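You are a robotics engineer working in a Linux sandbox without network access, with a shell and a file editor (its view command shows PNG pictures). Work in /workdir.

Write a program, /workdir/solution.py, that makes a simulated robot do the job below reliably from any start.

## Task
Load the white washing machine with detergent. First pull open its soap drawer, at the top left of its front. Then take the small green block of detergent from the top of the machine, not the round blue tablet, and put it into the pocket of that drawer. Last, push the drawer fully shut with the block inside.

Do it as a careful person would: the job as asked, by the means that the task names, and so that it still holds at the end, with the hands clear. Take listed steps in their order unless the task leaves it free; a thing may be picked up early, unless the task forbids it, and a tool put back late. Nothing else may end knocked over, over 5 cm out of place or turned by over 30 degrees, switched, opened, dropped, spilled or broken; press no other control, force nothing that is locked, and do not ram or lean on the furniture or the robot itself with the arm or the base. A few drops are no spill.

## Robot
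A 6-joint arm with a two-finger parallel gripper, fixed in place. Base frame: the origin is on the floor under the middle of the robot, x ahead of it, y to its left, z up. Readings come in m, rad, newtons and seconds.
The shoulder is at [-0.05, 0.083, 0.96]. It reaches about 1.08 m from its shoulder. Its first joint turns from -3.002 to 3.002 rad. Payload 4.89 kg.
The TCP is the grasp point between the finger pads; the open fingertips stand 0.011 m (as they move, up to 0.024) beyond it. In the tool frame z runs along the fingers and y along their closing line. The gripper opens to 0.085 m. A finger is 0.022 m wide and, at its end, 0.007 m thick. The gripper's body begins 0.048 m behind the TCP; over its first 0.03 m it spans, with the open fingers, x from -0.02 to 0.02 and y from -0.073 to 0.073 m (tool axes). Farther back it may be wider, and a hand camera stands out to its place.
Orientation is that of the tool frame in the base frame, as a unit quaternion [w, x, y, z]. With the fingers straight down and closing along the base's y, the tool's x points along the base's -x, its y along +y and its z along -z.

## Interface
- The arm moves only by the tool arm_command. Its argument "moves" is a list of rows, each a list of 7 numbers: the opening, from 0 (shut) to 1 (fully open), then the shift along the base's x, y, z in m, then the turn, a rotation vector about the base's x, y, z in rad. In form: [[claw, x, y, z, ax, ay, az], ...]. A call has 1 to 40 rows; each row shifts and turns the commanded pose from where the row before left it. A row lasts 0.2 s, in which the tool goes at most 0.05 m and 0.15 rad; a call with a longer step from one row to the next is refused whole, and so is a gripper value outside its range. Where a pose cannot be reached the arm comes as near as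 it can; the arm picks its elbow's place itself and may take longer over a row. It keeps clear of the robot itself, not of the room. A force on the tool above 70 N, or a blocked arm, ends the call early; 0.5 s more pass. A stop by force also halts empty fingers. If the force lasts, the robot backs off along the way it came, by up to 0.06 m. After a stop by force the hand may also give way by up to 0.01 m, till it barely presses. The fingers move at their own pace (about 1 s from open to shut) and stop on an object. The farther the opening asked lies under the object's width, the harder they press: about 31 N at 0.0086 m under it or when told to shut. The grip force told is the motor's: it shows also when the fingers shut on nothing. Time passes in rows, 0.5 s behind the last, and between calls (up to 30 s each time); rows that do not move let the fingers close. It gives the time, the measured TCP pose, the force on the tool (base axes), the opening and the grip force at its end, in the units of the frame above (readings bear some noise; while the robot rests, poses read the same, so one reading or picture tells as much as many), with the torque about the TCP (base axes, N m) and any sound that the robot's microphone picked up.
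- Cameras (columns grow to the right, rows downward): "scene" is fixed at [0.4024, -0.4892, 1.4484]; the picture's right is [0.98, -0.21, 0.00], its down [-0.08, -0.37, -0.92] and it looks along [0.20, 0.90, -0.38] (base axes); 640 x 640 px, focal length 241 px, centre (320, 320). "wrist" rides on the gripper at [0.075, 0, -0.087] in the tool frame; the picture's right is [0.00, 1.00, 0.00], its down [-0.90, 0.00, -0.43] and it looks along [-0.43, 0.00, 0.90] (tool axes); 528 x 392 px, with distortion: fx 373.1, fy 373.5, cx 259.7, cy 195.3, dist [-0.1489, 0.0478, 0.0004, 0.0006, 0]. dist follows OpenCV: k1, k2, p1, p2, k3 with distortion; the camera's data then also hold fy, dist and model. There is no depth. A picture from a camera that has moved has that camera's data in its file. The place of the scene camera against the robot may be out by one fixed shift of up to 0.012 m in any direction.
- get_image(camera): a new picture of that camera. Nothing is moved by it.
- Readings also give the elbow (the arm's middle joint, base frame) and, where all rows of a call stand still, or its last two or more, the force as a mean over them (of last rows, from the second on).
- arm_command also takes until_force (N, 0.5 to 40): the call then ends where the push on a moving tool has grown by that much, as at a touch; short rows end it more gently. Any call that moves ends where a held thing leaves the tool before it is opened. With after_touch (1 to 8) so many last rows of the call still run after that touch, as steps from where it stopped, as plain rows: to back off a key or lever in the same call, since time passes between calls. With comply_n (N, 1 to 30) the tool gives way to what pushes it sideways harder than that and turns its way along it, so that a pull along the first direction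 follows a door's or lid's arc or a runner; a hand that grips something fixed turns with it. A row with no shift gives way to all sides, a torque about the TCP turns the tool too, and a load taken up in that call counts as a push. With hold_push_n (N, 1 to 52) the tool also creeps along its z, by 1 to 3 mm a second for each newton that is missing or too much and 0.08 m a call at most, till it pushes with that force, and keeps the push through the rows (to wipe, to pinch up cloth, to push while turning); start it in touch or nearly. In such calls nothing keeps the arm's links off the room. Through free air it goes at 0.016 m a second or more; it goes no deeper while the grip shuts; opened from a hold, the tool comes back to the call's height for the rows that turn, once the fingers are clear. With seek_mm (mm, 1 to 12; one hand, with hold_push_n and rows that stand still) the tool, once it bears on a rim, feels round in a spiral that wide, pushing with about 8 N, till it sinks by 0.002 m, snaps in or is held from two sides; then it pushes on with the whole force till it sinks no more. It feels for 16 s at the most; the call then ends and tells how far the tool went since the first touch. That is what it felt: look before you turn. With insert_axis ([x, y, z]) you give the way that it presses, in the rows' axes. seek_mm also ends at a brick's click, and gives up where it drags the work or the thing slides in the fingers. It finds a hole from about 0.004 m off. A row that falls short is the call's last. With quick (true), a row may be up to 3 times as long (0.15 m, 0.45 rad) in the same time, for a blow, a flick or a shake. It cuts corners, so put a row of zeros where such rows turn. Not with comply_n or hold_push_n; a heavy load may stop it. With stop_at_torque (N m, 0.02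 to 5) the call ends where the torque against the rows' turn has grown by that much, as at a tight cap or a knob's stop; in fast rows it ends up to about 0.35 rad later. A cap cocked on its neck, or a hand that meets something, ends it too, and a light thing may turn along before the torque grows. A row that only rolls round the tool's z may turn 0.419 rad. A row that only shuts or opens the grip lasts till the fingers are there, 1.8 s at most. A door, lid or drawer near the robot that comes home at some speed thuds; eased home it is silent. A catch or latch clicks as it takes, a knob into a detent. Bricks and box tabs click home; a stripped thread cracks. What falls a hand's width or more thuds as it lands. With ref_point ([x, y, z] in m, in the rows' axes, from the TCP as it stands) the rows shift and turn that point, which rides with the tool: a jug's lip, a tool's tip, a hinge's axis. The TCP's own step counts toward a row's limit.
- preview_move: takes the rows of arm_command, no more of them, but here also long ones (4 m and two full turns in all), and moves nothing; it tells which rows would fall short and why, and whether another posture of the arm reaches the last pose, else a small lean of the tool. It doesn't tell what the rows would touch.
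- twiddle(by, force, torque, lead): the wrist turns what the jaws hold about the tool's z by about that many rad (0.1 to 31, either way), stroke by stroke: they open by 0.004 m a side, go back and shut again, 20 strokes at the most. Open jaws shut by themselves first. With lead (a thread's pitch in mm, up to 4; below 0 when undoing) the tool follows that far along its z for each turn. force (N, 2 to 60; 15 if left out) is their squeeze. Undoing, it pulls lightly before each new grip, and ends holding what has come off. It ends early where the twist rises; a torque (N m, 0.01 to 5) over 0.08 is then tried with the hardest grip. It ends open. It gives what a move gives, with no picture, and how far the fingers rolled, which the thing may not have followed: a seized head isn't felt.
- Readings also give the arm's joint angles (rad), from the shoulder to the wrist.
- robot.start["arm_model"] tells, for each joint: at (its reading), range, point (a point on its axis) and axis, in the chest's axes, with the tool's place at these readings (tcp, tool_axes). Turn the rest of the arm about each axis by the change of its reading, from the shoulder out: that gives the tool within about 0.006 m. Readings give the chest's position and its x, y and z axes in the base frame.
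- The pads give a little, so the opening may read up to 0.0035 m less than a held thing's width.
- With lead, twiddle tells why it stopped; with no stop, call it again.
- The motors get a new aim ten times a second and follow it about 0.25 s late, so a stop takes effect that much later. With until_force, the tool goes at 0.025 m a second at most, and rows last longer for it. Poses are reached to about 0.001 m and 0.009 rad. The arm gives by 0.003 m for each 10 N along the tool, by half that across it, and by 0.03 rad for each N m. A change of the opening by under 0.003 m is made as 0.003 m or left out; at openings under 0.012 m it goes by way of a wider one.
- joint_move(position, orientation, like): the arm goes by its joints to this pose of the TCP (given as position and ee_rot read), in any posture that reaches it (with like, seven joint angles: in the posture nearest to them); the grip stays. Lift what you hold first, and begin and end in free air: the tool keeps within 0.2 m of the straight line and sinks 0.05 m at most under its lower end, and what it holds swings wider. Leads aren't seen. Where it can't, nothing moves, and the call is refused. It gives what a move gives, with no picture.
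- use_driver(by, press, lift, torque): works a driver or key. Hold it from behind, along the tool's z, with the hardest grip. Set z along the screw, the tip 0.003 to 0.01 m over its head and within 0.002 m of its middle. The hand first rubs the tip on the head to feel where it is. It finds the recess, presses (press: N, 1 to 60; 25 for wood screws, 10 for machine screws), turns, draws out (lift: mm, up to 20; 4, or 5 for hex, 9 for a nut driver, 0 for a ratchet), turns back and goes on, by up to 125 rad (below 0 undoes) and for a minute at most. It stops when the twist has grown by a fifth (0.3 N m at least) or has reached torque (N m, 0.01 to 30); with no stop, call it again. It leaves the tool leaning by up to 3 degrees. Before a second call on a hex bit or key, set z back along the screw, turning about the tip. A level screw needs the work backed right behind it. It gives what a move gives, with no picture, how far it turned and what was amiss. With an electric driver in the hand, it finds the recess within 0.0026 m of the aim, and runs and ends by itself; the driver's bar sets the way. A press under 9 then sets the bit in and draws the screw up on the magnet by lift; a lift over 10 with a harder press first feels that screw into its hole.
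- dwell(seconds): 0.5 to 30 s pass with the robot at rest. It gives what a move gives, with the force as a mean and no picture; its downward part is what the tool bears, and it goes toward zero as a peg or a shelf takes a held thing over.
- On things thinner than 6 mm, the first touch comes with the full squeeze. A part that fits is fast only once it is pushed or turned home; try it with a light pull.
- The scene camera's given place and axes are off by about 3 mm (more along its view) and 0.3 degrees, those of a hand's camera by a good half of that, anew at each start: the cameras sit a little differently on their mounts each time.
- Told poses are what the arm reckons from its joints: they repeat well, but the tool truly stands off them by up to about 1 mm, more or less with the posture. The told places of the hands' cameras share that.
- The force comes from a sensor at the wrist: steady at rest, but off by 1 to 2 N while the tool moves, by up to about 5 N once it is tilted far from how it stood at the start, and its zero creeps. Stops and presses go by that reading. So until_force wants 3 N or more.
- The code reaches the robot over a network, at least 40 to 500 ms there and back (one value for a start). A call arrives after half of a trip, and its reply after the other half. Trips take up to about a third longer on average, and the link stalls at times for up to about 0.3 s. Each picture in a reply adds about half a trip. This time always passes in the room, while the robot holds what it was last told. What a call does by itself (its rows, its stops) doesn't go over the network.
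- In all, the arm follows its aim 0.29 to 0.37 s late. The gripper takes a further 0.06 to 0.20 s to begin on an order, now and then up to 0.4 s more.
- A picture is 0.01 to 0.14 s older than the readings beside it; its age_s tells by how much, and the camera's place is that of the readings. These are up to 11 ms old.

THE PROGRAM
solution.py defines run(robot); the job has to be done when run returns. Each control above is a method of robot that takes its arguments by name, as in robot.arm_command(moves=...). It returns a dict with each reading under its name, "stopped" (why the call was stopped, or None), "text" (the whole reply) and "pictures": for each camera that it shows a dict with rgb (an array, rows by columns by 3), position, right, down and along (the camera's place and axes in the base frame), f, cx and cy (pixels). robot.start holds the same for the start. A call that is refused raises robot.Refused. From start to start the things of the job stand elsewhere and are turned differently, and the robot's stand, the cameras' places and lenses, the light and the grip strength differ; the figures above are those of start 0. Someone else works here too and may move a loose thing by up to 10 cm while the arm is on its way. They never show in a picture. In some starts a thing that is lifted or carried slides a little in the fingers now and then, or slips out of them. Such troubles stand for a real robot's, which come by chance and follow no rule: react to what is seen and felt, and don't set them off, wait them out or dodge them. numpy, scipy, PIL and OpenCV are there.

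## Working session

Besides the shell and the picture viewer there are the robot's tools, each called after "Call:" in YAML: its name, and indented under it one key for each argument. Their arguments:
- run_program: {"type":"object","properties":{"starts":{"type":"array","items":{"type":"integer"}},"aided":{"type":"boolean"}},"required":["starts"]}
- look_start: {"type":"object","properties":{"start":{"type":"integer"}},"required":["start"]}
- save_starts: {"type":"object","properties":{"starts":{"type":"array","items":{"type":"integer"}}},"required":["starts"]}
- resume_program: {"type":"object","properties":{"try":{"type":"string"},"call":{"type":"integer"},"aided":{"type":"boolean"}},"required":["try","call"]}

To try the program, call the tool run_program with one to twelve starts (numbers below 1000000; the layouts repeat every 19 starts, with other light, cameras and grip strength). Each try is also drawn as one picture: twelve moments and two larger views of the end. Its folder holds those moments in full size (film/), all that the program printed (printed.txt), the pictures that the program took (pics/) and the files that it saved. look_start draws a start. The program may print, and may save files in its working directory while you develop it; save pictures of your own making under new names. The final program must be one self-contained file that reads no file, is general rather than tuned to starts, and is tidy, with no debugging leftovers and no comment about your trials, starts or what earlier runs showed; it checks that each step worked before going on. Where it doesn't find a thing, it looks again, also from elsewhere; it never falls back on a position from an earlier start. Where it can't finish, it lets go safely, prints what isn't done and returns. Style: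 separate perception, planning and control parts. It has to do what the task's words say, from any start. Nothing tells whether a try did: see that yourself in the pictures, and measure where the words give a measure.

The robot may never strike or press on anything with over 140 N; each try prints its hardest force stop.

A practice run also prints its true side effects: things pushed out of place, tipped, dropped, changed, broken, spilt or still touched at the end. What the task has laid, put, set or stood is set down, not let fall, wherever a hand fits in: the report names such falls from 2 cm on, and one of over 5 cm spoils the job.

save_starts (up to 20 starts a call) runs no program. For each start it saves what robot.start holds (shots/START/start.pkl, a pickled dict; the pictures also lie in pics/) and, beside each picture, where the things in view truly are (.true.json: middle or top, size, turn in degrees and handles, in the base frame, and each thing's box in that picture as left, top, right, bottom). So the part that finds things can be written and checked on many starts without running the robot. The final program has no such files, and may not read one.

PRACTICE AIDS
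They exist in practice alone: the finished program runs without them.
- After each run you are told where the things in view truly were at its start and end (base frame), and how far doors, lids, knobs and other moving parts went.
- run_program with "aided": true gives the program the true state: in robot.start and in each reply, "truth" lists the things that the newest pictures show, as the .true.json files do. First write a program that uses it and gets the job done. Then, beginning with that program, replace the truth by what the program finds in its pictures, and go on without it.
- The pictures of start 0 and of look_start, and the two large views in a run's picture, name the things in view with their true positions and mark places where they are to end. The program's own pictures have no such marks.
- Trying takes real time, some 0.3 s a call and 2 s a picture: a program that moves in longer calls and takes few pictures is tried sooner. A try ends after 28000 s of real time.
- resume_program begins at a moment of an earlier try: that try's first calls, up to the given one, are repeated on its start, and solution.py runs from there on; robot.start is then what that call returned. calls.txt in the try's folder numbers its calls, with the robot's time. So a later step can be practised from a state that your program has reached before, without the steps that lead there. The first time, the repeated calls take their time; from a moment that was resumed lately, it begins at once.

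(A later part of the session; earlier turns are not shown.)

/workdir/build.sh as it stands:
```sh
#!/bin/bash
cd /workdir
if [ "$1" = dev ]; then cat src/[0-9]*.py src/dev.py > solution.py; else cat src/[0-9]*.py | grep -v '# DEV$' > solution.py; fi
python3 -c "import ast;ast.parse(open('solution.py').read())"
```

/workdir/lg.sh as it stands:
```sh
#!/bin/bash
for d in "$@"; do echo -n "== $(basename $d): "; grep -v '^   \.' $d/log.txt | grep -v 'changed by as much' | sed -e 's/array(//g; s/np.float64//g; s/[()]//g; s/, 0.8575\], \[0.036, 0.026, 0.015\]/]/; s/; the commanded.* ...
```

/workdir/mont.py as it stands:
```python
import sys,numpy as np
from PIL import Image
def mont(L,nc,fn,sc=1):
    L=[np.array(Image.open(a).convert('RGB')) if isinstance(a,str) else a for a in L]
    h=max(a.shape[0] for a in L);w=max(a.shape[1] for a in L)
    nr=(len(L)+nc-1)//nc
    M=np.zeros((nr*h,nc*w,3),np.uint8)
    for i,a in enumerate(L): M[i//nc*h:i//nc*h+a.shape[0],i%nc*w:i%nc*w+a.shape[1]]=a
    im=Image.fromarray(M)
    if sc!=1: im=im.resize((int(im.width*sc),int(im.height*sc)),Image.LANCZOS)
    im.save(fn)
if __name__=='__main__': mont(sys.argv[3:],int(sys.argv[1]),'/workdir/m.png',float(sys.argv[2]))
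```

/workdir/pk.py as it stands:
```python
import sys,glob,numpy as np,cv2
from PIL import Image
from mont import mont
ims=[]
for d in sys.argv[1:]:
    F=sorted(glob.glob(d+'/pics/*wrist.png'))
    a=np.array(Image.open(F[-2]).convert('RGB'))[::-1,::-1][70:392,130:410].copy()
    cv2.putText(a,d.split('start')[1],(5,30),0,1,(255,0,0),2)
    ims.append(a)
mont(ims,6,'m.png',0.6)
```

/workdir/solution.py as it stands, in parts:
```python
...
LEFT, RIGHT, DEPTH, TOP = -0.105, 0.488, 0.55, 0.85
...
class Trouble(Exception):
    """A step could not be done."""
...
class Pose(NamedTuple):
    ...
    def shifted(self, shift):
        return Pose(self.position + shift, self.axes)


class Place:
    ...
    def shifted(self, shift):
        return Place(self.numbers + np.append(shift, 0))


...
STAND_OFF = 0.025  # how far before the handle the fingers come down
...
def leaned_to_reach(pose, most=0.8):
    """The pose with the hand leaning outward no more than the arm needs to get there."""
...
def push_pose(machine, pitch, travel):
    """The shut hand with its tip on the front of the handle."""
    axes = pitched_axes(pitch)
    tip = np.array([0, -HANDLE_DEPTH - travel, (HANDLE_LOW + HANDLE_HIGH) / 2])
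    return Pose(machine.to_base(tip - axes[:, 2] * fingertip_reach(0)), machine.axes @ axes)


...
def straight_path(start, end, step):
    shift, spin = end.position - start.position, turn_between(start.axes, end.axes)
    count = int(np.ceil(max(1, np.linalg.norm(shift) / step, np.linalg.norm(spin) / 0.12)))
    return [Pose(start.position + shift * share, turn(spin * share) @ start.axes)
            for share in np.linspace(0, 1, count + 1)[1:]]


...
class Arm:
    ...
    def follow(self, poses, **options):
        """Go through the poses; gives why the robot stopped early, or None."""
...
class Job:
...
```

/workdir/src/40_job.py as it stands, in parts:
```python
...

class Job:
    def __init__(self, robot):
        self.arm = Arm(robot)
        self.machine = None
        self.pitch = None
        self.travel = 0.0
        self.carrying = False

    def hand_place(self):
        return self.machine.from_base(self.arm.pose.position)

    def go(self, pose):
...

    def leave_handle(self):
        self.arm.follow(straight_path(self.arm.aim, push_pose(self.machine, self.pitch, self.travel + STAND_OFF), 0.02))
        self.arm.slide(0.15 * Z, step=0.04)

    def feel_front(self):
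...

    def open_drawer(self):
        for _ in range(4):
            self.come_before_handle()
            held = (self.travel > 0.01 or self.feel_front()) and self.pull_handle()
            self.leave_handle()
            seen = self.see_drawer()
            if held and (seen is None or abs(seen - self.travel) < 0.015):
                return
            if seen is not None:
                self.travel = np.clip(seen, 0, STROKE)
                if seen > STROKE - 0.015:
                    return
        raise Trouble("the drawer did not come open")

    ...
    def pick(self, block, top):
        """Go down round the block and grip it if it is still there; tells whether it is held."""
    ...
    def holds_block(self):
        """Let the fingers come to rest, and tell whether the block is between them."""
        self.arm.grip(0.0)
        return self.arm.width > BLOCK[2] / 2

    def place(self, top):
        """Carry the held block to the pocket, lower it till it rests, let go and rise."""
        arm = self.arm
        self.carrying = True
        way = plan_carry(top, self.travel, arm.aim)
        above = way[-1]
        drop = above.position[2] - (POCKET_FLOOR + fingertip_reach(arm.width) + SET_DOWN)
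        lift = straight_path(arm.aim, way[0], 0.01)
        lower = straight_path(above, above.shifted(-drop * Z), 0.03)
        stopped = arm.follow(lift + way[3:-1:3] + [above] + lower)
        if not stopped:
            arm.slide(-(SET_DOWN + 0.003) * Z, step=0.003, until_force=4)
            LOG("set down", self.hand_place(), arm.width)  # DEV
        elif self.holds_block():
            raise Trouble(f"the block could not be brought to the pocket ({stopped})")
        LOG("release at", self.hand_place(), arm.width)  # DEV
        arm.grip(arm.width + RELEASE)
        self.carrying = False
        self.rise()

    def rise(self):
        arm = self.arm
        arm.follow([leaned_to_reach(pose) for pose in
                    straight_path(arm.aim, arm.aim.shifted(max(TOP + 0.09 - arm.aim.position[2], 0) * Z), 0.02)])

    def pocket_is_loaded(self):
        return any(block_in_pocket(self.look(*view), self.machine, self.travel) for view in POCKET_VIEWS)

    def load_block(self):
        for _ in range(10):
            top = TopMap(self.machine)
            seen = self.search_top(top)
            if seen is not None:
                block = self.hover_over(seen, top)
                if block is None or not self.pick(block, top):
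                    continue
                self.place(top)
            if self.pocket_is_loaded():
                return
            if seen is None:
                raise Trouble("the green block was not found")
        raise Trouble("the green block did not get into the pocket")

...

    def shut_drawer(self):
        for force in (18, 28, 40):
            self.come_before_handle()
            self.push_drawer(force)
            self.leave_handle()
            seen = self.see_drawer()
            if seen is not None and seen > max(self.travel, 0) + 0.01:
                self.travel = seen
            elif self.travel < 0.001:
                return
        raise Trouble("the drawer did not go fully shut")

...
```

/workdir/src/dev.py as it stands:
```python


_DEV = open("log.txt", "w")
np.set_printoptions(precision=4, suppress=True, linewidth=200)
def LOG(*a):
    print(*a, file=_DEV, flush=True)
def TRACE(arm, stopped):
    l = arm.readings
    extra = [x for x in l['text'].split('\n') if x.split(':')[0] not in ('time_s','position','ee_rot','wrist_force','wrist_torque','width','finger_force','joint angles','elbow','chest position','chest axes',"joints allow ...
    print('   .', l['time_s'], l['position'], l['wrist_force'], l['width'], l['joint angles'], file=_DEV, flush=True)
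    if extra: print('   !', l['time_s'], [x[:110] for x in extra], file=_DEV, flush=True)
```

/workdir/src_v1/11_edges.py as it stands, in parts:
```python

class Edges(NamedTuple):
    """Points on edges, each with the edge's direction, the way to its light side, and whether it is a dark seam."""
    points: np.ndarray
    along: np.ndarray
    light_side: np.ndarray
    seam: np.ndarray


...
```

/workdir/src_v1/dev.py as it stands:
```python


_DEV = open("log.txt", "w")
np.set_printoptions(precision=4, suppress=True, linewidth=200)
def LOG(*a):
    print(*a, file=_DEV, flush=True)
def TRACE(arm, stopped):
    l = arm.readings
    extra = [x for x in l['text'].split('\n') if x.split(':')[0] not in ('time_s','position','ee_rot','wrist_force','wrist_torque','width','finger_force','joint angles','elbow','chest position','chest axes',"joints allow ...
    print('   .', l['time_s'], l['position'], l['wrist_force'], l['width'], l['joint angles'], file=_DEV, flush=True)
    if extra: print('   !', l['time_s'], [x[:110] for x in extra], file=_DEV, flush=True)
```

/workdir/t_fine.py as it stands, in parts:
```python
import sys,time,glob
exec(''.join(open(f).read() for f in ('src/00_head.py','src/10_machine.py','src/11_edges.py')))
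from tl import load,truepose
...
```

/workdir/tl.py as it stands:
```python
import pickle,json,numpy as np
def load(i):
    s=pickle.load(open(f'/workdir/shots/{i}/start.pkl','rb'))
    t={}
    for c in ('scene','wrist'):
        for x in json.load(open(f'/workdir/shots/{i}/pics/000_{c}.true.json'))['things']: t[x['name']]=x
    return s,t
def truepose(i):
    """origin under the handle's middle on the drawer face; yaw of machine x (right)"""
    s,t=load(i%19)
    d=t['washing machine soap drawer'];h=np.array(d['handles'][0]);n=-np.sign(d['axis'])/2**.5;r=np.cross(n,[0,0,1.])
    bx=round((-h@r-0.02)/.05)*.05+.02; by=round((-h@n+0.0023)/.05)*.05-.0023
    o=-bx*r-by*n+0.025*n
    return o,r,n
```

Call:
run_program:
  starts: [42,46,52,54,56,58,60,63,69,75]

```text
start 42: the program ran to its end; ended at 106 s after 42 calls; force stops 0; side effects: none; picture: runs/010_start42/film.png
truly, at the start (base frame, m): washing machine soap drawer middle [0.489, 0.794, 0.77], slid to 0.0 (shut 0.0, open 0.2); laundry tablet middle [0.652, 0.639, 0.857], turned 14.0 degrees
truly, at the end (base frame, m): washing machine soap drawer middle [0.489, 0.794, 0.77], slid to 0.0 (shut 0.0, open 0.2); washing machine program dial middle [0.552, 0.601, 0.776], turned to 0.0 degrees (shut 0.0, open 315.0)
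truly, parts that move: washing machine soap drawer slides from 0 (shut) to 200 (open) mm: 0 at the start, 0 to 200 on the way, 0 at the end; washing machine program dial turns from 0 (shut) to 315 (open) degrees: 0 at the start, 0 to 0 on the way, 0 at the end; washing machine power button slides from 0 (shut) to 2 (open) mm: -0 at the start, -0 to -0 on the way, -0 at the end; washing machine door turns from 0 (shut) to 92 (open) degrees: 0 at the start, 0 to 0 on the way, 0 at the end; salt lid turns from 0 (shut) to 85 (open) degrees: -0 at the start, -0 to -0 on the way, -0 at the end; washing machine start button slides from 0 (shut) to 2 (open) mm: -0 at the start, -0 to -0 on the way, -0 at the end; tumble dryer water tank slides from 0 (shut) to 200 (open) mm: 0 at the start, 0 to 0 on the way, 0 at the end; washing machine water valve turns from 0 (shut) to 90 (open) degrees: 90 at the start, 90 to 90 on the way, 90 at the end
Done: the block is in the pocket and the drawer is shut.

start 46: the program ran to its end; ended at 115 s after 43 calls; force stops 0; side effects: none; picture: runs/010_start46/film.png
truly, at the start (base frame, m): washing machine soap drawer middle [0.383, 0.829, 0.77], slid to 0.0 (shut 0.0, open 0.2)
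truly, at the end (base frame, m): washing machine soap drawer middle [0.383, 0.829, 0.77], slid to 0.0 (shut 0.0, open 0.2); washing machine program dial middle [0.446, 0.637, 0.776], turned to 0.0 degrees (shut 0.0, open 315.0)
truly, parts that move: washing machine soap drawer slides from 0 (shut) to 200 (open) mm: 0 at the start, 0 to 200 on the way, 0 at the end; washing machine program dial turns from 0 (shut) to 315 (open) degrees: 0 at the start, 0 to 0 on the way, 0 at the end; washing machine power button slides from 0 (shut) to 2 (open) mm: -0 at the start, -0 to -0 on the way, -0 at the end; washing machine door turns from 0 (shut) to 92 (open) degrees: 0 at the start, 0 to 0 on the way, 0 at the end; salt lid turns from 0 (shut) to 85 (open) degrees: -0 at the start, -0 to -0 on the way, -0 at the end
Done: the block is in the pocket and the drawer is shut.

start 52: the program ran to its end; ended at 142 s after 65 calls; force stops 0; side effects: none; picture: runs/010_start52/film.png
truly, at the start (base frame, m): washing machine soap drawer middle [0.454, 0.758, 0.77], slid to 0.0 (shut 0.0, open 0.2); laundry tablet middle [0.645, 0.557, 0.857], turned 68.0 degrees; washing machine program dial middle [0.517, 0.566, 0.776], turned to 0.0 degrees (shut 0.0, open 315.0)
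truly, at the end (base frame, m): washing machine soap drawer middle [0.454, 0.758, 0.77], slid to -0.0 (shut 0.0, open 0.2); washing machine program dial middle [0.517, 0.566, 0.776], turned to 0.0 degrees (shut 0.0, open 315.0)
truly, parts that move: washing machine soap drawer slides from 0 (shut) to 200 (open) mm: 0 at the start, 0 to 200 on the way, -0 at the end; washing machine program dial turns from 0 (shut) to 315 (open) degrees: 0 at the start, 0 to 0 on the way, 0 at the end; washing machine power button slides from 0 (shut) to 2 (open) mm: -0 at the start, -0 to -0 on the way, -0 at the end; washing machine door turns from 0 (shut) to 92 (open) degrees: 0 at the start, 0 to 0 on the way, 0 at the end; salt lid turns from 0 (shut) to 85 (open) degrees: -0 at the start, -0 to -0 on the way, -0 at the end; washing machine start button slides from 0 (shut) to 2 (open) mm: -0 at the start, -0 to -0 on the way, -0 at the end; tumble dryer water tank slides from 0 (shut) to 200 (open) mm: 0 at the start, 0 to 0 on the way, 0 at the end
Done: the block is in the pocket and the drawer is shut.

start 54: the program ran to its end; ended at 107 s after 41 calls; force stops 0; side effects: none; picture: runs/010_start54/film.png
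truly, at the start (base frame, m): washing machine soap drawer middle [0.524, 0.829, 0.77], slid to 0.0 (shut 0.0, open 0.2); laundry tablet middle [0.657, 0.683, 0.857], turned 90.0 degrees
truly, at the end (base frame, m): washing machine soap drawer middle [0.524, 0.829, 0.77], slid to 0.0 (shut 0.0, open 0.2); washing machine program dial middle [0.587, 0.637, 0.776], turned to 0.0 degrees (shut 0.0, open 315.0)
truly, parts that move: washing machine soap drawer slides from 0 (shut) to 200 (open) mm: 0 at the start, 0 to 200 on the way, 0 at the end; washing machine program dial turns from 0 (shut) to 315 (open) degrees: 0 at the start, 0 to 0 on the way, 0 at the end; washing machine power button slides from 0 (shut) to 2 (open) mm: -0 at the start, -0 to -0 on the way, -0 at the end; washing machine door turns from 0 (shut) to 92 (open) degrees: 0 at the start, 0 to 0 on the way, 0 at the end; salt lid turns from 0 (shut) to 85 (open) degrees: -0 at the start, -0 to -0 on the way, -0 at the end; washing machine start button slides from 0 (shut) to 2 (open) mm: -0 at the start, -0 to -0 on the way, -0 at the end; tumble dryer water tank slides from 0 (shut) to 200 (open) mm: 0 at the start, 0 to 0 on the way, 0 at the end
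Done: the block is in the pocket and the drawer is shut.

start 56: the program ran to its end; ended at 114 s after 42 calls; force stops 0; side effects: none; picture: runs/010_start56/film.png
truly, at the start (base frame, m): washing machine soap drawer middle [0.829, -0.1, 0.77], slid to 0.0 (shut 0.0, open 0.2); laundry tablet middle [0.667, -0.477, 0.857], turned 171.0 degrees; used blue cloth middle [0.578, -0.395, 0.865], its own corners [[0.683, -0.427, 0.851], [0.612, -0.456, 0.851], [0.476, -0.433, 0.851], [0.621, -0.395, 0.852]], 33% lying open; washing machine start button middle [0.459, -0.353, 0.76], slid to -0.0 (shut 0.0, open 0.002); washing machine power button middle [0.533, -0.278, 0.76], slid to -0.0 (shut 0.0, open 0.002); tumble dryer water tank middle [0.372, -0.516, 0.768], slid to 0.0 (shut 0.0, open 0.2); washing machine program dial middle [0.637, -0.163, 0.776], turned to 0.0 degrees (shut 0.0, open 315.0)
truly, at the end (base frame, m): washing machine soap drawer middle [0.829, -0.1, 0.77], slid to 0.0 (shut 0.0, open 0.2); washing machine program dial middle [0.637, -0.163, 0.776], turned to 0.0 degrees (shut 0.0, open 315.0)
truly, parts that move: washing machine soap drawer slides from 0 (shut) to 200 (open) mm: 0 at the start, 0 to 200 on the way, 0 at the end; washing machine start button slides from 0 (shut) to 2 (open) mm: -0 at the start, -0 to -0 on the way, -0 at the end; washing machine power button slides from 0 (shut) to 2 (open) mm: -0 at the start, -0 to -0 on the way, -0 at the end; tumble dryer water tank slides from 0 (shut) to 200 (open) mm: 0 at the start, 0 to 0 on the way, 0 at the end; washing machine program dial turns from 0 (shut) to 315 (open) degrees: 0 at the start, 0 to 0 on the way, 0 at the end; water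 softener regen button slides from 0 (shut) to 4 (open) mm: -0 at the start, -0 to -0 on the way, -0 at the end; washing machine door turns from 0 (shut) to 92 (open) degrees: 0 at the start, 0 to 0 on the way, 0 at the end; salt lid turns from 0 (shut) to 85 (open) degrees: -0 at the start, -0 to -0 on the way, -0 at the end
Done: the block is in the pocket and the drawer is shut.

start 58: the program ran to its end; ended at 107 s after 41 calls; force stops 0; side effects: none; picture: runs/010_start58/film.png
truly, at the start (base frame, m): washing machine soap drawer middle [0.454, 0.9, 0.77], slid to 0.0 (shut 0.0, open 0.2); laundry tablet middle [0.481, 0.785, 0.857], turned 8.0 degrees
truly, at the end (base frame, m): washing machine soap drawer middle [0.454, 0.9, 0.77], slid to 0.0 (shut 0.0, open 0.2); washing machine program dial middle [0.517, 0.708, 0.776], turned to 0.0 degrees (shut 0.0, open 315.0)
truly, parts that move: washing machine soap drawer slides from 0 (shut) to 200 (open) mm: 0 at the start, 0 to 200 on the way, 0 at the end; washing machine program dial turns from 0 (shut) to 315 (open) degrees: 0 at the start, 0 to 0 on the way, 0 at the end; washing machine power button slides from 0 (shut) to 2 (open) mm: -0 at the start, -0 to -0 on the way, -0 at the end; washing machine door turns from 0 (shut) to 92 (open) degrees: 0 at the start, 0 to 0 on the way, 0 at the end; salt lid turns from 0 (shut) to 85 (open) degrees: -0 at the start, -0 to -0 on the way, -0 at the end; washing machine start button slides from 0 (shut) to 2 (open) mm: -0 at the start, -0 to -0 on the way, -0 at the end
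Done: the block is in the pocket and the drawer is shut.

start 60: the program ran to its end; ended at 102 s after 41 calls; force stops 0; side effects: none; picture: runs/010_start60/film.png
truly, at the start (base frame, m): washing machine soap drawer middle [0.418, 0.794, 0.77], slid to 0.0 (shut 0.0, open 0.2); laundry tablet middle [0.349, 0.856, 0.857], turned 127.0 degrees
truly, at the end (base frame, m): washing machine soap drawer middle [0.418, 0.794, 0.77], slid to 0.0 (shut 0.0, open 0.2); washing machine program dial middle [0.481, 0.601, 0.776], turned to 0.0 degrees (shut 0.0, open 315.0)
truly, parts that move: washing machine soap drawer slides from 0 (shut) to 200 (open) mm: 0 at the start, 0 to 200 on the way, 0 at the end; washing machine program dial turns from 0 (shut) to 315 (open) degrees: 0 at the start, 0 to 0 on the way, 0 at the end; washing machine power button slides from 0 (shut) to 2 (open) mm: -0 at the start, -0 to -0 on the way, -0 at the end; washing machine door turns from 0 (shut) to 92 (open) degrees: 0 at the start, 0 to 0 on the way, 0 at the end; salt lid turns from 0 (shut) to 85 (open) degrees: -0 at the start, -0 to -0 on the way, -0 at the end
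Done: the block is in the pocket and the drawer is shut.

start 63: the program ran to its end; ended at 133 s after 59 calls; force stops 0; side effects: none; picture: runs/010_start63/film.png
truly, at the start (base frame, m): washing machine soap drawer middle [0.489, 0.794, 0.77], slid to 0.0 (shut 0.0, open 0.2); laundry tablet middle [0.616, 0.704, 0.857], turned -85.0 degrees; washing machine program dial middle [0.552, 0.601, 0.776], turned to 0.0 degrees (shut 0.0, open 315.0)
truly, at the end (base frame, m): washing machine soap drawer middle [0.489, 0.794, 0.77], slid to -0.0 (shut 0.0, open 0.2); washing machine program dial middle [0.552, 0.601, 0.776], turned to 0.0 degrees (shut 0.0, open 315.0)
truly, parts that move: washing machine soap drawer slides from 0 (shut) to 200 (open) mm: 0 at the start, 0 to 200 on the way, -0 at the end; washing machine program dial turns from 0 (shut) to 315 (open) degrees: 0 at the start, 0 to 0 on the way, 0 at the end; washing machine power button slides from 0 (shut) to 2 (open) mm: -0 at the start, -0 to -0 on the way, -0 at the end; water softener regen button slides from 0 (shut) to 4 (open) mm: -0 at the start, -0 to -0 on the way, -0 at the end; washing machine door turns from 0 (shut) to 92 (open) degrees: 0 at the start, 0 to 0 on the way, 0 at the end; salt lid turns from 0 (shut) to 85 (open) degrees: -0 at the start, -0 to -0 on the way, -0 at the end; washing machine start button slides from 0 (shut) to 2 (open) mm: -0 at the start, -0 to -0 on the way, -0 at the end
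Done: the block is in the pocket and the drawer is shut.

start 69: the program ran to its end; ended at 107 s after 41 calls; force stops 0; side effects: none; picture: runs/010_start69/film.png
truly, at the start (base frame, m): washing machine soap drawer middle [0.489, 0.865, 0.77], slid to 0.0 (shut 0.0, open 0.2); laundry tablet middle [0.567, 0.694, 0.857], turned 137.0 degrees
truly, at the end (base frame, m): washing machine soap drawer middle [0.489, 0.865, 0.77], slid to 0.0 (shut 0.0, open 0.2); washing machine program dial middle [0.552, 0.672, 0.776], turned to 0.0 degrees (shut 0.0, open 315.0)
truly, parts that move: washing machine soap drawer slides from 0 (shut) to 200 (open) mm: 0 at the start, 0 to 200 on the way, 0 at the end; washing machine program dial turns from 0 (shut) to 315 (open) degrees: 0 at the start, 0 to 0 on the way, 0 at the end; washing machine power button slides from 0 (shut) to 2 (open) mm: -0 at the start, -0 to -0 on the way, -0 at the end; water softener regen button slides from 0 (shut) to 4 (open) mm: -0 at the start, -0 to -0 on the way, -0 at the end; washing machine door turns from 0 (shut) to 92 (open) degrees: 0 at the start, 0 to 0 on the way, 0 at the end; salt lid turns from 0 (shut) to 85 (open) degrees: -0 at the start, -0 to -0 on the way, -0 at the end; washing machine start button slides from 0 (shut) to 2 (open) mm: -0 at the start, -0 to -0 on the way, -0 at the end
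Done: the block is in the pocket and the drawer is shut.

start 75: the program ran to its end; ended at 185 s after 76 calls; force stops 0; side effects: none; picture: runs/010_start75/film.png
truly, at the start (base frame, m): washing machine soap drawer middle [0.829, -0.1, 0.77], slid to 0.0 (shut 0.0, open 0.2); laundry tablet middle [0.667, -0.477, 0.857], turned 171.0 degrees; salt lid middle [0.708, 0.44, 0.668], turned to -0.0 degrees (shut 0.0, open 85.0)
truly, at the end (base frame, m): washing machine soap drawer middle [0.829, -0.1, 0.77], slid to -0.0 (shut 0.0, open 0.2); washing machine program dial middle [0.637, -0.163, 0.776], turned to 0.0 degrees (shut 0.0, open 315.0)
truly, parts that move: washing machine soap drawer slides from 0 (shut) to 200 (open) mm: 0 at the start, 0 to 199.8 on the way, -0 at the end; salt lid turns from 0 (shut) to 85 (open) degrees: -0 at the start, -0 to -0 on the way, -0 at the end; washing machine program dial turns from 0 (shut) to 315 (open) degrees: 0 at the start, 0 to 0 on the way, 0 at the end; washing machine power button slides from 0 (shut) to 2 (open) mm: -0 at the start, -0 to -0 on the way, -0 at the end; washing machine door turns from 0 (shut) to 92 (open) degrees: 0 at the start, 0 to 0 on the way, 0 at the end; washing machine start button slides from 0 (shut) to 2 (open) mm: -0 at the start, -0 to -0 on the way, -0 at the end; tumble dryer water tank slides from 0 (shut) to 200 (open) mm: 0 at the start, 0 to 0 on the way, 0 at the end; washing machine water valve turns from 0 (shut) to 90 (open) degrees: 90 at the start, 90 to 90 on the way, 90 at the end
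Done: the block is in the pocket and the drawer is shut.
```

```bash
cd /workdir && ./lg.sh runs/010_* | sed -E 's/touch [^|]*\|pulled 0.2 [^|]*\|//; s/release at/rel/g'; python3 pk.py runs/010_*
```

```text
== 010_start42: seen travel 0.2010|survey [0.6532, 0.6402], 14|hover [0.6526, 0.6395], 14|grasp 0.026 0.05 0.0|down [0.6535, 0.6397], 14|grip 0.0261|set down [-0.0417 -0.0882 0.7677] 0.0261|rel [-0.0417 -0.0882 0.7677] 0.0261|pushed 6.6232e-05|seen travel 1.0408e-17|
== 010_start46: seen travel 0.1970|survey [0.3595, 0.8035], 107|hover [0.3566, 0.803 ], 109|grasp 0.026 0.05 0.0|down [0.3565, 0.8031], 109|grip 0.026|set down [-0.0414 -0.089 0.7657] 0.026|rel [-0.0414 -0.089 0.7657] 0.026|pushed -3.3034e-06|seen travel -0.0019|
== 010_start52: seen travel 0.2020|survey [0.646 , 0.5565], 67|hover [0.6459, 0.5577], 68|grasp 0.026 0.05 0.0|down [0.5982, 0.5699, 0.868 ], [0.015, 0.026, 0.036], -1.2383|survey [0.6083, 0.5968], 68|hover [0.6082, 0.5966], 70|grasp 0.026 0.05 0.0|down [0.6083, 0.5973], 70|grip 0.026| ! 76.2 ['stopped in row 9: the held thing left the tool|rel [0.0618 0.0531 0.8993] 0.0|survey [0.5283, 0.6527], 94|hover [0.5289, 0.6533], 96|grasp 0.026 0.05 0.0|down [0.5287, 0.6538], 96|grip 0.026|set down [-0.0411 -0.0884 0.7668] 0.026|rel [-0.0411 -0.0884 0.7668] 0.026|pushed -0.0002|seen travel 0.0030|
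== 010_start54: seen travel 0.2025|survey [0.6576, 0.6826], 90|hover [0.6585, 0.6829], 90|grasp 0.026 0.05 9.9999|down [0.6583, 0.6833], 90|grip 0.0259|set down [-0.0408 -0.089 0.7728] 0.0259|rel [-0.0408 -0.089 0.7728] 0.0259|pushed -0.0002|seen travel 0.0045|
== 010_start56: seen travel 0.2010|survey [ 0.6705, -0.4757, 0.8575], [0.036, 0.026, 0.015], 3.4894|hover [ 0.6682, -0.477 , 0.8575], [0.036, 0.026, 0.015], 169|grasp 0.026 0.05 0.0|down [ 0.6669, -0.4757, 0.8575], [0.036, 0.026, 0.015], 171|grip 0.026|set down [-0.0424 -0.0876 0.7718] 0.026|rel [-0.0424 -0.0876 0.7718] 0.026|pushed -0.0001|seen travel 0.0015|
== 010_start58: seen travel 0.2015|survey [0.4816, 0.7855], 9.2260|hover [0.4813, 0.7842], 8.0427|grasp 0.026 0.05 4.9999|down [0.4811, 0.7839], 7.9687|grip 0.026|set down [-0.0421 -0.0884 0.7705] 0.026|rel [-0.0421 -0.0884 0.7705] 0.026|pushed 8.2677e-05|seen travel 0.0015|
== 010_start60: seen travel 0.1995|survey [0.3468, 0.8625], 123|hover [0.3482, 0.859 ], 126|grasp 0.026 0.05 9.9999|down [0.3469, 0.8603], 127|grip 0.026|set down [-0.0426 -0.09 0.7716] 0.026|rel [-0.0426 -0.09 0.7716] 0.026|pushed -0.0001|seen travel -0.0039|
== 010_start63: seen travel 0.1995|survey [0.6181, 0.7065], 89|hover [0.6158, 0.7054], 95|grasp 0.026 0.05 4.9999|down [0.6157, 0.7061], 95|grip 0.026| ! 64.6 ['stopped in row 8: the held thing left the tool|rel [0.0362 0.0656 0.8992] 0.0|survey [0.5864, 0.7272], 119|hover [0.5857, 0.7251], 118|grasp 0.036 0.06 4.9999|down [0.586 , 0.7248], 118|grip 0.036|set down [-0.0404 -0.0878 0.768 ] 0.036|rel [-0.0404 -0.0878 0.768 ] 0.036|pushed 2.4891e-06|seen travel -0.0014|
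== 010_start69: seen travel 0.2000|survey [0.5668, 0.6975], 138|hover [0.5681, 0.6963], 136|grasp 0.026 0.05 0.0|down [0.568 , 0.6958], 137|grip 0.0259|set down [-0.0432 -0.0886 0.767 ] 0.0259|rel [-0.0432 -0.0886 0.767 ] 0.0259|pushed -0.0003|seen travel 0.0005|
== 010_start75: seen travel 0.2000|survey [ 0.6685, -0.4784, 0.8575], [0.036, 0.026, 0.015], 1.6464|hover [ 0.6661, -0.478 , 0.8575], [0.036, 0.026, 0.015], 170|grasp 0.026 0.05 0.0|down [ 0.6672, -0.4786, 0.8575], [0.036, 0.026, 0.015], 171|grip 0.026| ! 78.0 ['stopped in row 22: the held thing left the tool|rel [0.0017 0.0452 0.8972] 0.0|survey [ 0.7451, -0.1591, 0.8575], [0.036, 0.026, 0.015], 18|hover [ 0.7452, -0.158 , 0.8575], [0.036, 0.026, 0.015], 23|grasp 0.026 0.05 0.0|down [ 0.7453, -0.1579, 0.8575], [0.036, 0.026, 0.015], 23|grip 0.026| ! 108.4 ['stopped in row 9: the held thing left the tool|rel [-0.0402 0.0289 0.8982] 0.0|survey [ 0.7862, -0.1156, 0.8575], [0.036, 0.026, 0.015], 22|hover [ 0.7868, -0.1144, 0.8575], [0.036, 0.026, 0.015], 26|grasp 0.026 0.05 0.0|down [ 0.7865, -0.1148, 0.8575], [0.036, 0.026, 0.015], 26|grip 0.026|set down [-0.0414 -0.0887 0.7656] 0.026|rel [-0.0414 -0.0887 0.7656] 0.026|pushed -1.3854e-05|seen travel 0.0015|
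```

View /workdir/m.png

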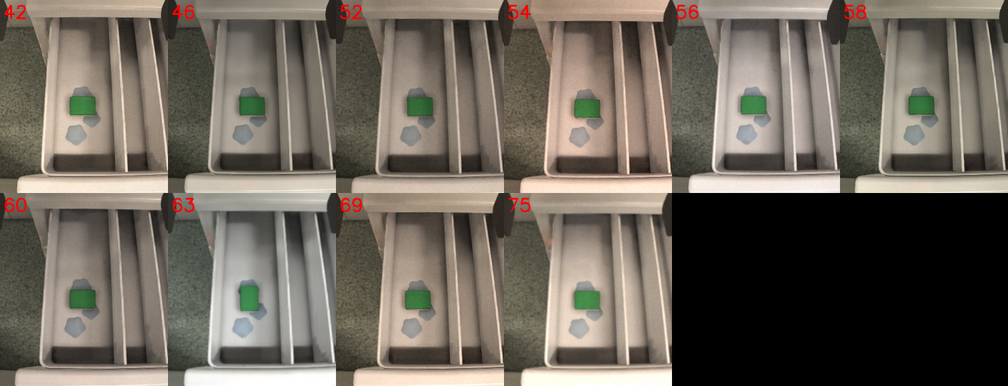

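```bash
cd /workdir && head -12 runs/010_start63/calls.txt | cut -c1-200; grep -n -i 'left the' runs/010_start63/calls.txt | cut -c1-200; cat t_coarse.py | head -30
cat > inject.py <<'E'

_orig_guess = guess_machine
def guess_machine(views, count=4):
    g = _orig_guess(views, count)
    return [g[0].shifted(g[0].axes[:, 0] * 0.625)] + g
def _stop(self):
    raise Trouble("injected stop after locating")
Job.open_drawer = _stop
E
./build.sh dev; cat inject.py >> solution.py
```

```text
1 5.0 s arm_command
2 5.1 s get_image
3 7.6 s arm_command
4 7.7 s get_image
5 14.2 s arm_command
6 15.8 s arm_command
7 18.4 s arm_command
8 19.4 s arm_command
9 21.1 s arm_command
10 23.1 s arm_command
11 24.9 s arm_command
12 28.1 s arm_command
import sys,time
exec(open('src/00_head.py').read()+open('src/10_machine.py').read())
from tl import load,truepose
np.set_printoptions(precision=3,suppress=True,linewidth=200)
for i in map(int,sys.argv[2:]):
    s,_=load(i);o,r,n=truepose(i);T=Place([*o,np.arctan2(r[1],r[0])])
    V=[View(s['pictures']['scene']),View(s['pictures']['wrist']).hide_hand()]
    t=time.time();G=guess_machine([V[int(k)] for k in sys.argv[1]])
    e=lambda p: np.r_[T.from_base(p.origin)[:2],np.degrees((p.numbers[3]-T.numbers[3]+np.pi)%(2*np.pi)-np.pi)]
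    print(i,f'{time.time()-t:.1f}s',round(G[0][0],2),e(G[0][1]),'|',round(G[1][0],2),e(G[1][1]),'true',[round(float(shade_match(v,T.numbers[None],1.0)[0]),2) for v in V])
```

Call:
run_program:
  starts: [23,56]

```text
start 23: the program ran to its end; ended at 19 s after 9 calls; force stops 0; side effects: none; picture: runs/011_start23/film.png
truly, at the start (base frame, m): washing machine soap drawer middle [0.489, 0.794, 0.77], slid to 0.0 (shut 0.0, open 0.2); laundry tablet middle [0.652, 0.639, 0.857], turned 14.0 degrees; washing machine start button middle [0.741, 0.424, 0.76], slid to -0.0 (shut 0.0, open 0.002)
truly, at the end (base frame, m): washing machine soap drawer middle [0.489, 0.794, 0.77], slid to 0.0 (shut 0.0, open 0.2); laundry tablet middle [0.652, 0.639, 0.857], turned 14.0 degrees; washing machine program dial middle [0.552, 0.602, 0.776], turned to 0.0 degrees (shut 0.0, open 315.0); used red cloth middle [0.567, 0.888, 0.862], its own corners [[0.529, 0.823, 0.851], [0.59, 0.804, 0.856], [0.646, 0.844, 0.851], [0.494, 0.862, 0.851]], 38% lying open; washing machine power button middle [0.667, 0.498, 0.76], slid to -0.0 (shut 0.0, open 0.002)
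truly, parts that move: washing machine soap drawer slides from 0 (shut) to 200 (open) mm: 0 at the start, 0 to 0 on the way, 0 at the end; washing machine start button slides from 0 (shut) to 2 (open) mm: -0 at the start, -0 to -0 on the way, -0 at the end; tumble dryer program dial turns from 0 (shut) to 315 (open) degrees: 0 at the start, 0 to 0 on the way, 0 at the end; washing machine program dial turns from 0 (shut) to 315 (open) degrees: 0 at the start, 0 to 0 on the way, 0 at the end; washing machine power button slides from 0 (shut) to 2 (open) mm: -0 at the start, -0 to -0 on the way, -0 at the end
Stopped: injected stop after locating. Not done: open the drawer, put the block in the pocket, shut the drawer.

start 56: the program ran to its end; ended at 21 s after 11 calls; force stops 0; side effects: none; picture: runs/011_start56/film.png
truly, at the start (base frame, m): washing machine soap drawer middle [0.829, -0.1, 0.77], slid to 0.0 (shut 0.0, open 0.2); laundry tablet middle [0.667, -0.477, 0.857], turned 171.0 degrees; used blue cloth middle [0.578, -0.395, 0.865], its own corners [[0.683, -0.427, 0.851], [0.612, -0.456, 0.851], [0.476, -0.433, 0.851], [0.621, -0.395, 0.852]], 33% lying open; washing machine start button middle [0.459, -0.353, 0.76], slid to -0.0 (shut 0.0, open 0.002); washing machine power button middle [0.533, -0.278, 0.76], slid to -0.0 (shut 0.0, open 0.002); tumble dryer water tank middle [0.372, -0.516, 0.768], slid to 0.0 (shut 0.0, open 0.2); washing machine program dial middle [0.637, -0.163, 0.776], turned to 0.0 degrees (shut 0.0, open 315.0)
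truly, at the end (base frame, m): washing machine soap drawer middle [0.829, -0.1, 0.77], slid to 0.0 (shut 0.0, open 0.2); laundry tablet middle [0.667, -0.477, 0.857], turned 171.0 degrees; washing machine program dial middle [0.637, -0.163, 0.776], turned to 0.0 degrees (shut 0.0, open 315.0); used red cloth middle [0.923, -0.179, 0.862], its own corners [[0.858, -0.14, 0.851], [0.84, -0.201, 0.856], [0.879, -0.257, 0.851], [0.897, -0.105, 0.851]], 38% lying open; washing machine power button middle [0.533, -0.278, 0.76], slid to -0.0 (shut 0.0, open 0.002); water softener regen button middle [0.675, 0.265, 0.58], slid to -0.0 (shut 0.0, open 0.004)
truly, parts that move: washing machine soap drawer slides from 0 (shut) to 200 (open) mm: 0 at the start, 0 to 0 on the way, 0 at the end; washing machine start button slides from 0 (shut) to 2 (open) mm: -0 at the start, -0 to -0 on the way, -0 at the end; washing machine power button slides from 0 (shut) to 2 (open) mm: -0 at the start, -0 to -0 on the way, -0 at the end; tumble dryer water tank slides from 0 (shut) to 200 (open) mm: 0 at the start, 0 to 0 on the way, 0 at the end; washing machine program dial turns from 0 (shut) to 315 (open) degrees: 0 at the start, 0 to 0 on the way, 0 at the end; tumble dryer program dial turns from 0 (shut) to 315 (open) degrees: 0 at the start, 0 to 0 on the way, 0 at the end; water softener regen button slides from 0 (shut) to 4 (open) mm: -0 at the start, -0 to -0 on the way, -0 at the end
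Stopped: injected stop after locating. Not done: open the drawer, put the block in the pocket, shut the drawer.
```

```bash
cd /workdir && ./build.sh dev; grep -c injected solution.py; for d in runs/011_*; do echo $d; grep -E '^(front|near)' $d/log.txt | cut -c1-200; done; python3 mont.py 4 0.5 $(for d in runs/011_*; do ls $d/pics/*wrist.png | sed -n 2,3p; done)
```

```text
0
runs/011_start23
front [0.8664 0.3152 0.     5.5195] [0.7856 0.36   0.     5.5009] 0.35231316725978645
front [0.415  0.7475 0.     5.5195] [0.4289 0.7424 0.     5.5008] 0.9891304347826086
near [0.4276 0.7421 0.     5.5026] 0.9242424242424242
runs/011_start56
front [ 0.3335 -0.4823  0.      3.9279] [ 0.3426 -0.4097  0.      3.9945] 0.30633802816901406
front [ 0.775  -0.04    0.      3.9279] [ 0.7769 -0.0385  0.      3.9317] 0.9820143884892086
near [ 0.7765 -0.0377  0.      3.9324] 0.8990384615384616
```

View /workdir/m.png

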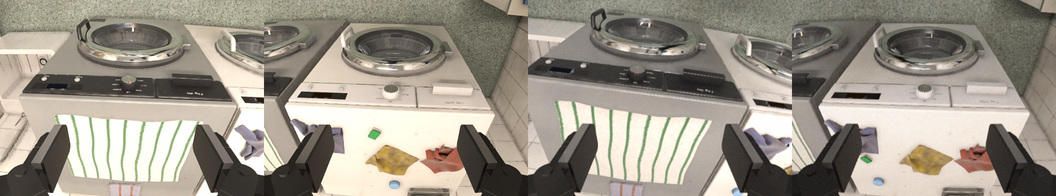

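```bash
cd /workdir && python3 - <<'E'
def sub(path, old, new):
    s=open(path).read()
    assert s.count(old)==1, (path, old, s.count(old))
    open(path,'w').write(s.replace(old,new))
J='src/40_job.py'
sub(J,'''        elif self.holds_block():
            raise Trouble(f"the block could not be brought to the pocket ({stopped})")
''','''        if not self.holds_block():
            print("The block slipped out of the fingers; looking for it.")
        elif stopped:
            raise Trouble(f"the block could not be brought to the pocket ({stopped})")
''')
sub(J,'''not self.pick(block, top):
                    continue
''','''not self.pick(block, top):
                    print("The block could not be gripped where it was seen; looking again.")
                    continue
''')
sub(J,'''class Job:
    def __init__''','''class Job:
    """The steps of the job, with what they have found out about the machine and its drawer."""

    def __init__''')
sub(J,'''    def leave_handle(self):
        self.arm.follow(straight_path(self.arm.aim, push_pose(self.machine, self.pitch, self.travel + STAND_OFF), 0.02))
''','''    def leave_handle(self):
        clear = push_pose(self.machine, self.pitch, self.travel + STAND_OFF)
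        self.arm.follow(straight_path(self.arm.aim, clear, 0.02))
''')
sub(J,'''    def open_drawer(self):
''','''    def open_drawer(self):
        """Pull the drawer out, and again if a picture does not show it open."""
''')
sub(J,'''    def load_block(self):
''','''    def load_block(self):
        """Find, pick and place the block, till a picture shows it in the pocket."""
''')
sub(J,'''    def shut_drawer(self):
''','''    def shut_drawer(self):
        """Push the drawer home, harder each time, till touch and picture agree that it is shut."""
''')
sub(J,'''    def rise(self):
        arm = self.arm
        arm.follow([leaned_to_reach(pose) for pose in
                    straight_path(arm.aim, arm.aim.shifted(max(TOP + 0.09 - arm.aim.position[2], 0) * Z), 0.02)])
''','''    def rise(self):
        """Lift the hand above the machine's top."""
        start = self.arm.aim
        end = start.shifted(max(TOP + 0.09 - start.position[2], 0) * Z)
        self.arm.follow([leaned_to_reach(pose) for pose in straight_path(start, end, 0.02)])
''')
sub('src/11_edges.py','class Edges(NamedTuple):','class Edges(NamedTuple):')
E
./build.sh; wc -l solution.py; awk 'length>120{print FILENAME": "FNR": "length}' solution.py; grep -n -i -E 'LOG|TRACE|DEV|open\(|truth|start [0-9]|trial' solution.py; python3 -m pyflakes solution.py 2>&1 | head; python3 - <<'E'
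import re
s=open('/workdir/solution.py').read()
names=set(re.findall(r'^\s*def (\w+)',s,re.M))|set(n for l in re.findall(r'^([A-Z_, ]+) =',s,re.M) for n in re.findall(r'\w+',l))
print('unused:',[n for n in names if len(re.findall(r'\b'+n+r'\b',s))<2])
E
sed -n '/^# -* planning/,/^def reachable/p' solution.py; grep -n -B3 -A1 '^class Edges' solution.py; md5sum solution.py
```

```text
954 solution.py
109:        self.light = np.log(self.rgb.mean(2) + 20)
116:        _, labels = cv2.connectedComponents(cv2.morphologyEx(dark.astype(np.uint8), cv2.MORPH_CLOSE, np.ones((9, 9))))
333:    mask = cv2.morphologyEx((greenness(view) > 0.17).astype(np.uint8), cv2.MORPH_OPEN, np.ones((2, 2)))
420:        solid = cv2.morphologyEx(self.taken.astype(np.uint8), cv2.MORPH_OPEN, np.ones((3, 3)))
python3.13: No module named pyflakes
unused: []
# ---------------------------------------------------------------- planning

# Views as (eye, target) in the machine's frame.
FRONT_VIEW = ((0.17, -0.33, 1.22), (0.19, 0.03, 0.76))
HANDLE_VIEW = ((0.03, -0.265, 0.97), (0.03, 0.0, 0.77))
DRAWER_VIEWS = [((0.0, -0.36, 1.06), (0.0, -0.05, 0.77)), ((0.02, -0.3, 1.12), (0.0, -0.07, 0.77))]
POCKET_VIEWS = [((-0.04, -0.17, 1.06), (-0.04, -0.04, 0.75)), ((-0.04, -0.22, 1.04), (-0.04, 0.0, 0.75))]
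TOP_VIEWS = [((0.19, -0.15, 1.27), (0.19, 0.25, TOP)), ((0.0, -0.12, 1.17), (0.02, 0.2, TOP)),
             ((0.38, -0.12, 1.17), (0.36, 0.2, TOP)), ((0.19, -0.03, 1.17), (0.19, 0.35, TOP))]

HANDLE_OPENING = 0.051  # the opening with which the fingers go round the handle
STAND_OFF = 0.025  # how far before the handle the fingers come down
HOVER = 0.06  # how far from its grasp the hand takes a near look at the block
SET_DOWN = 0.035  # the last part of the way down, on which the hand feels for the pocket's floor
RELEASE = 0.016  # how much the fingers open to let go
LOW_ZONE_Y, LOW_ZONE_HEIGHT = 0.08, 0.96


def fingertip_reach(opening):
    """How far the fingertips stand beyond the TCP; they swing forward as they shut."""
    return min(np.sqrt(0.057 ** 2 - (opening / 2 - 0.005) ** 2) - 0.032, 0.024)


def reachable(pose):
224-    return [place for _, place in sorted(guesses, key=lambda guess: -guess[0])]
225-
226-
227:class Edges(NamedTuple):
228-    """Points on edges, each with the edge's direction, the way to its light side, and whether it is a dark seam."""
58745934d0841610d03795cb842d16f8  solution.py
```

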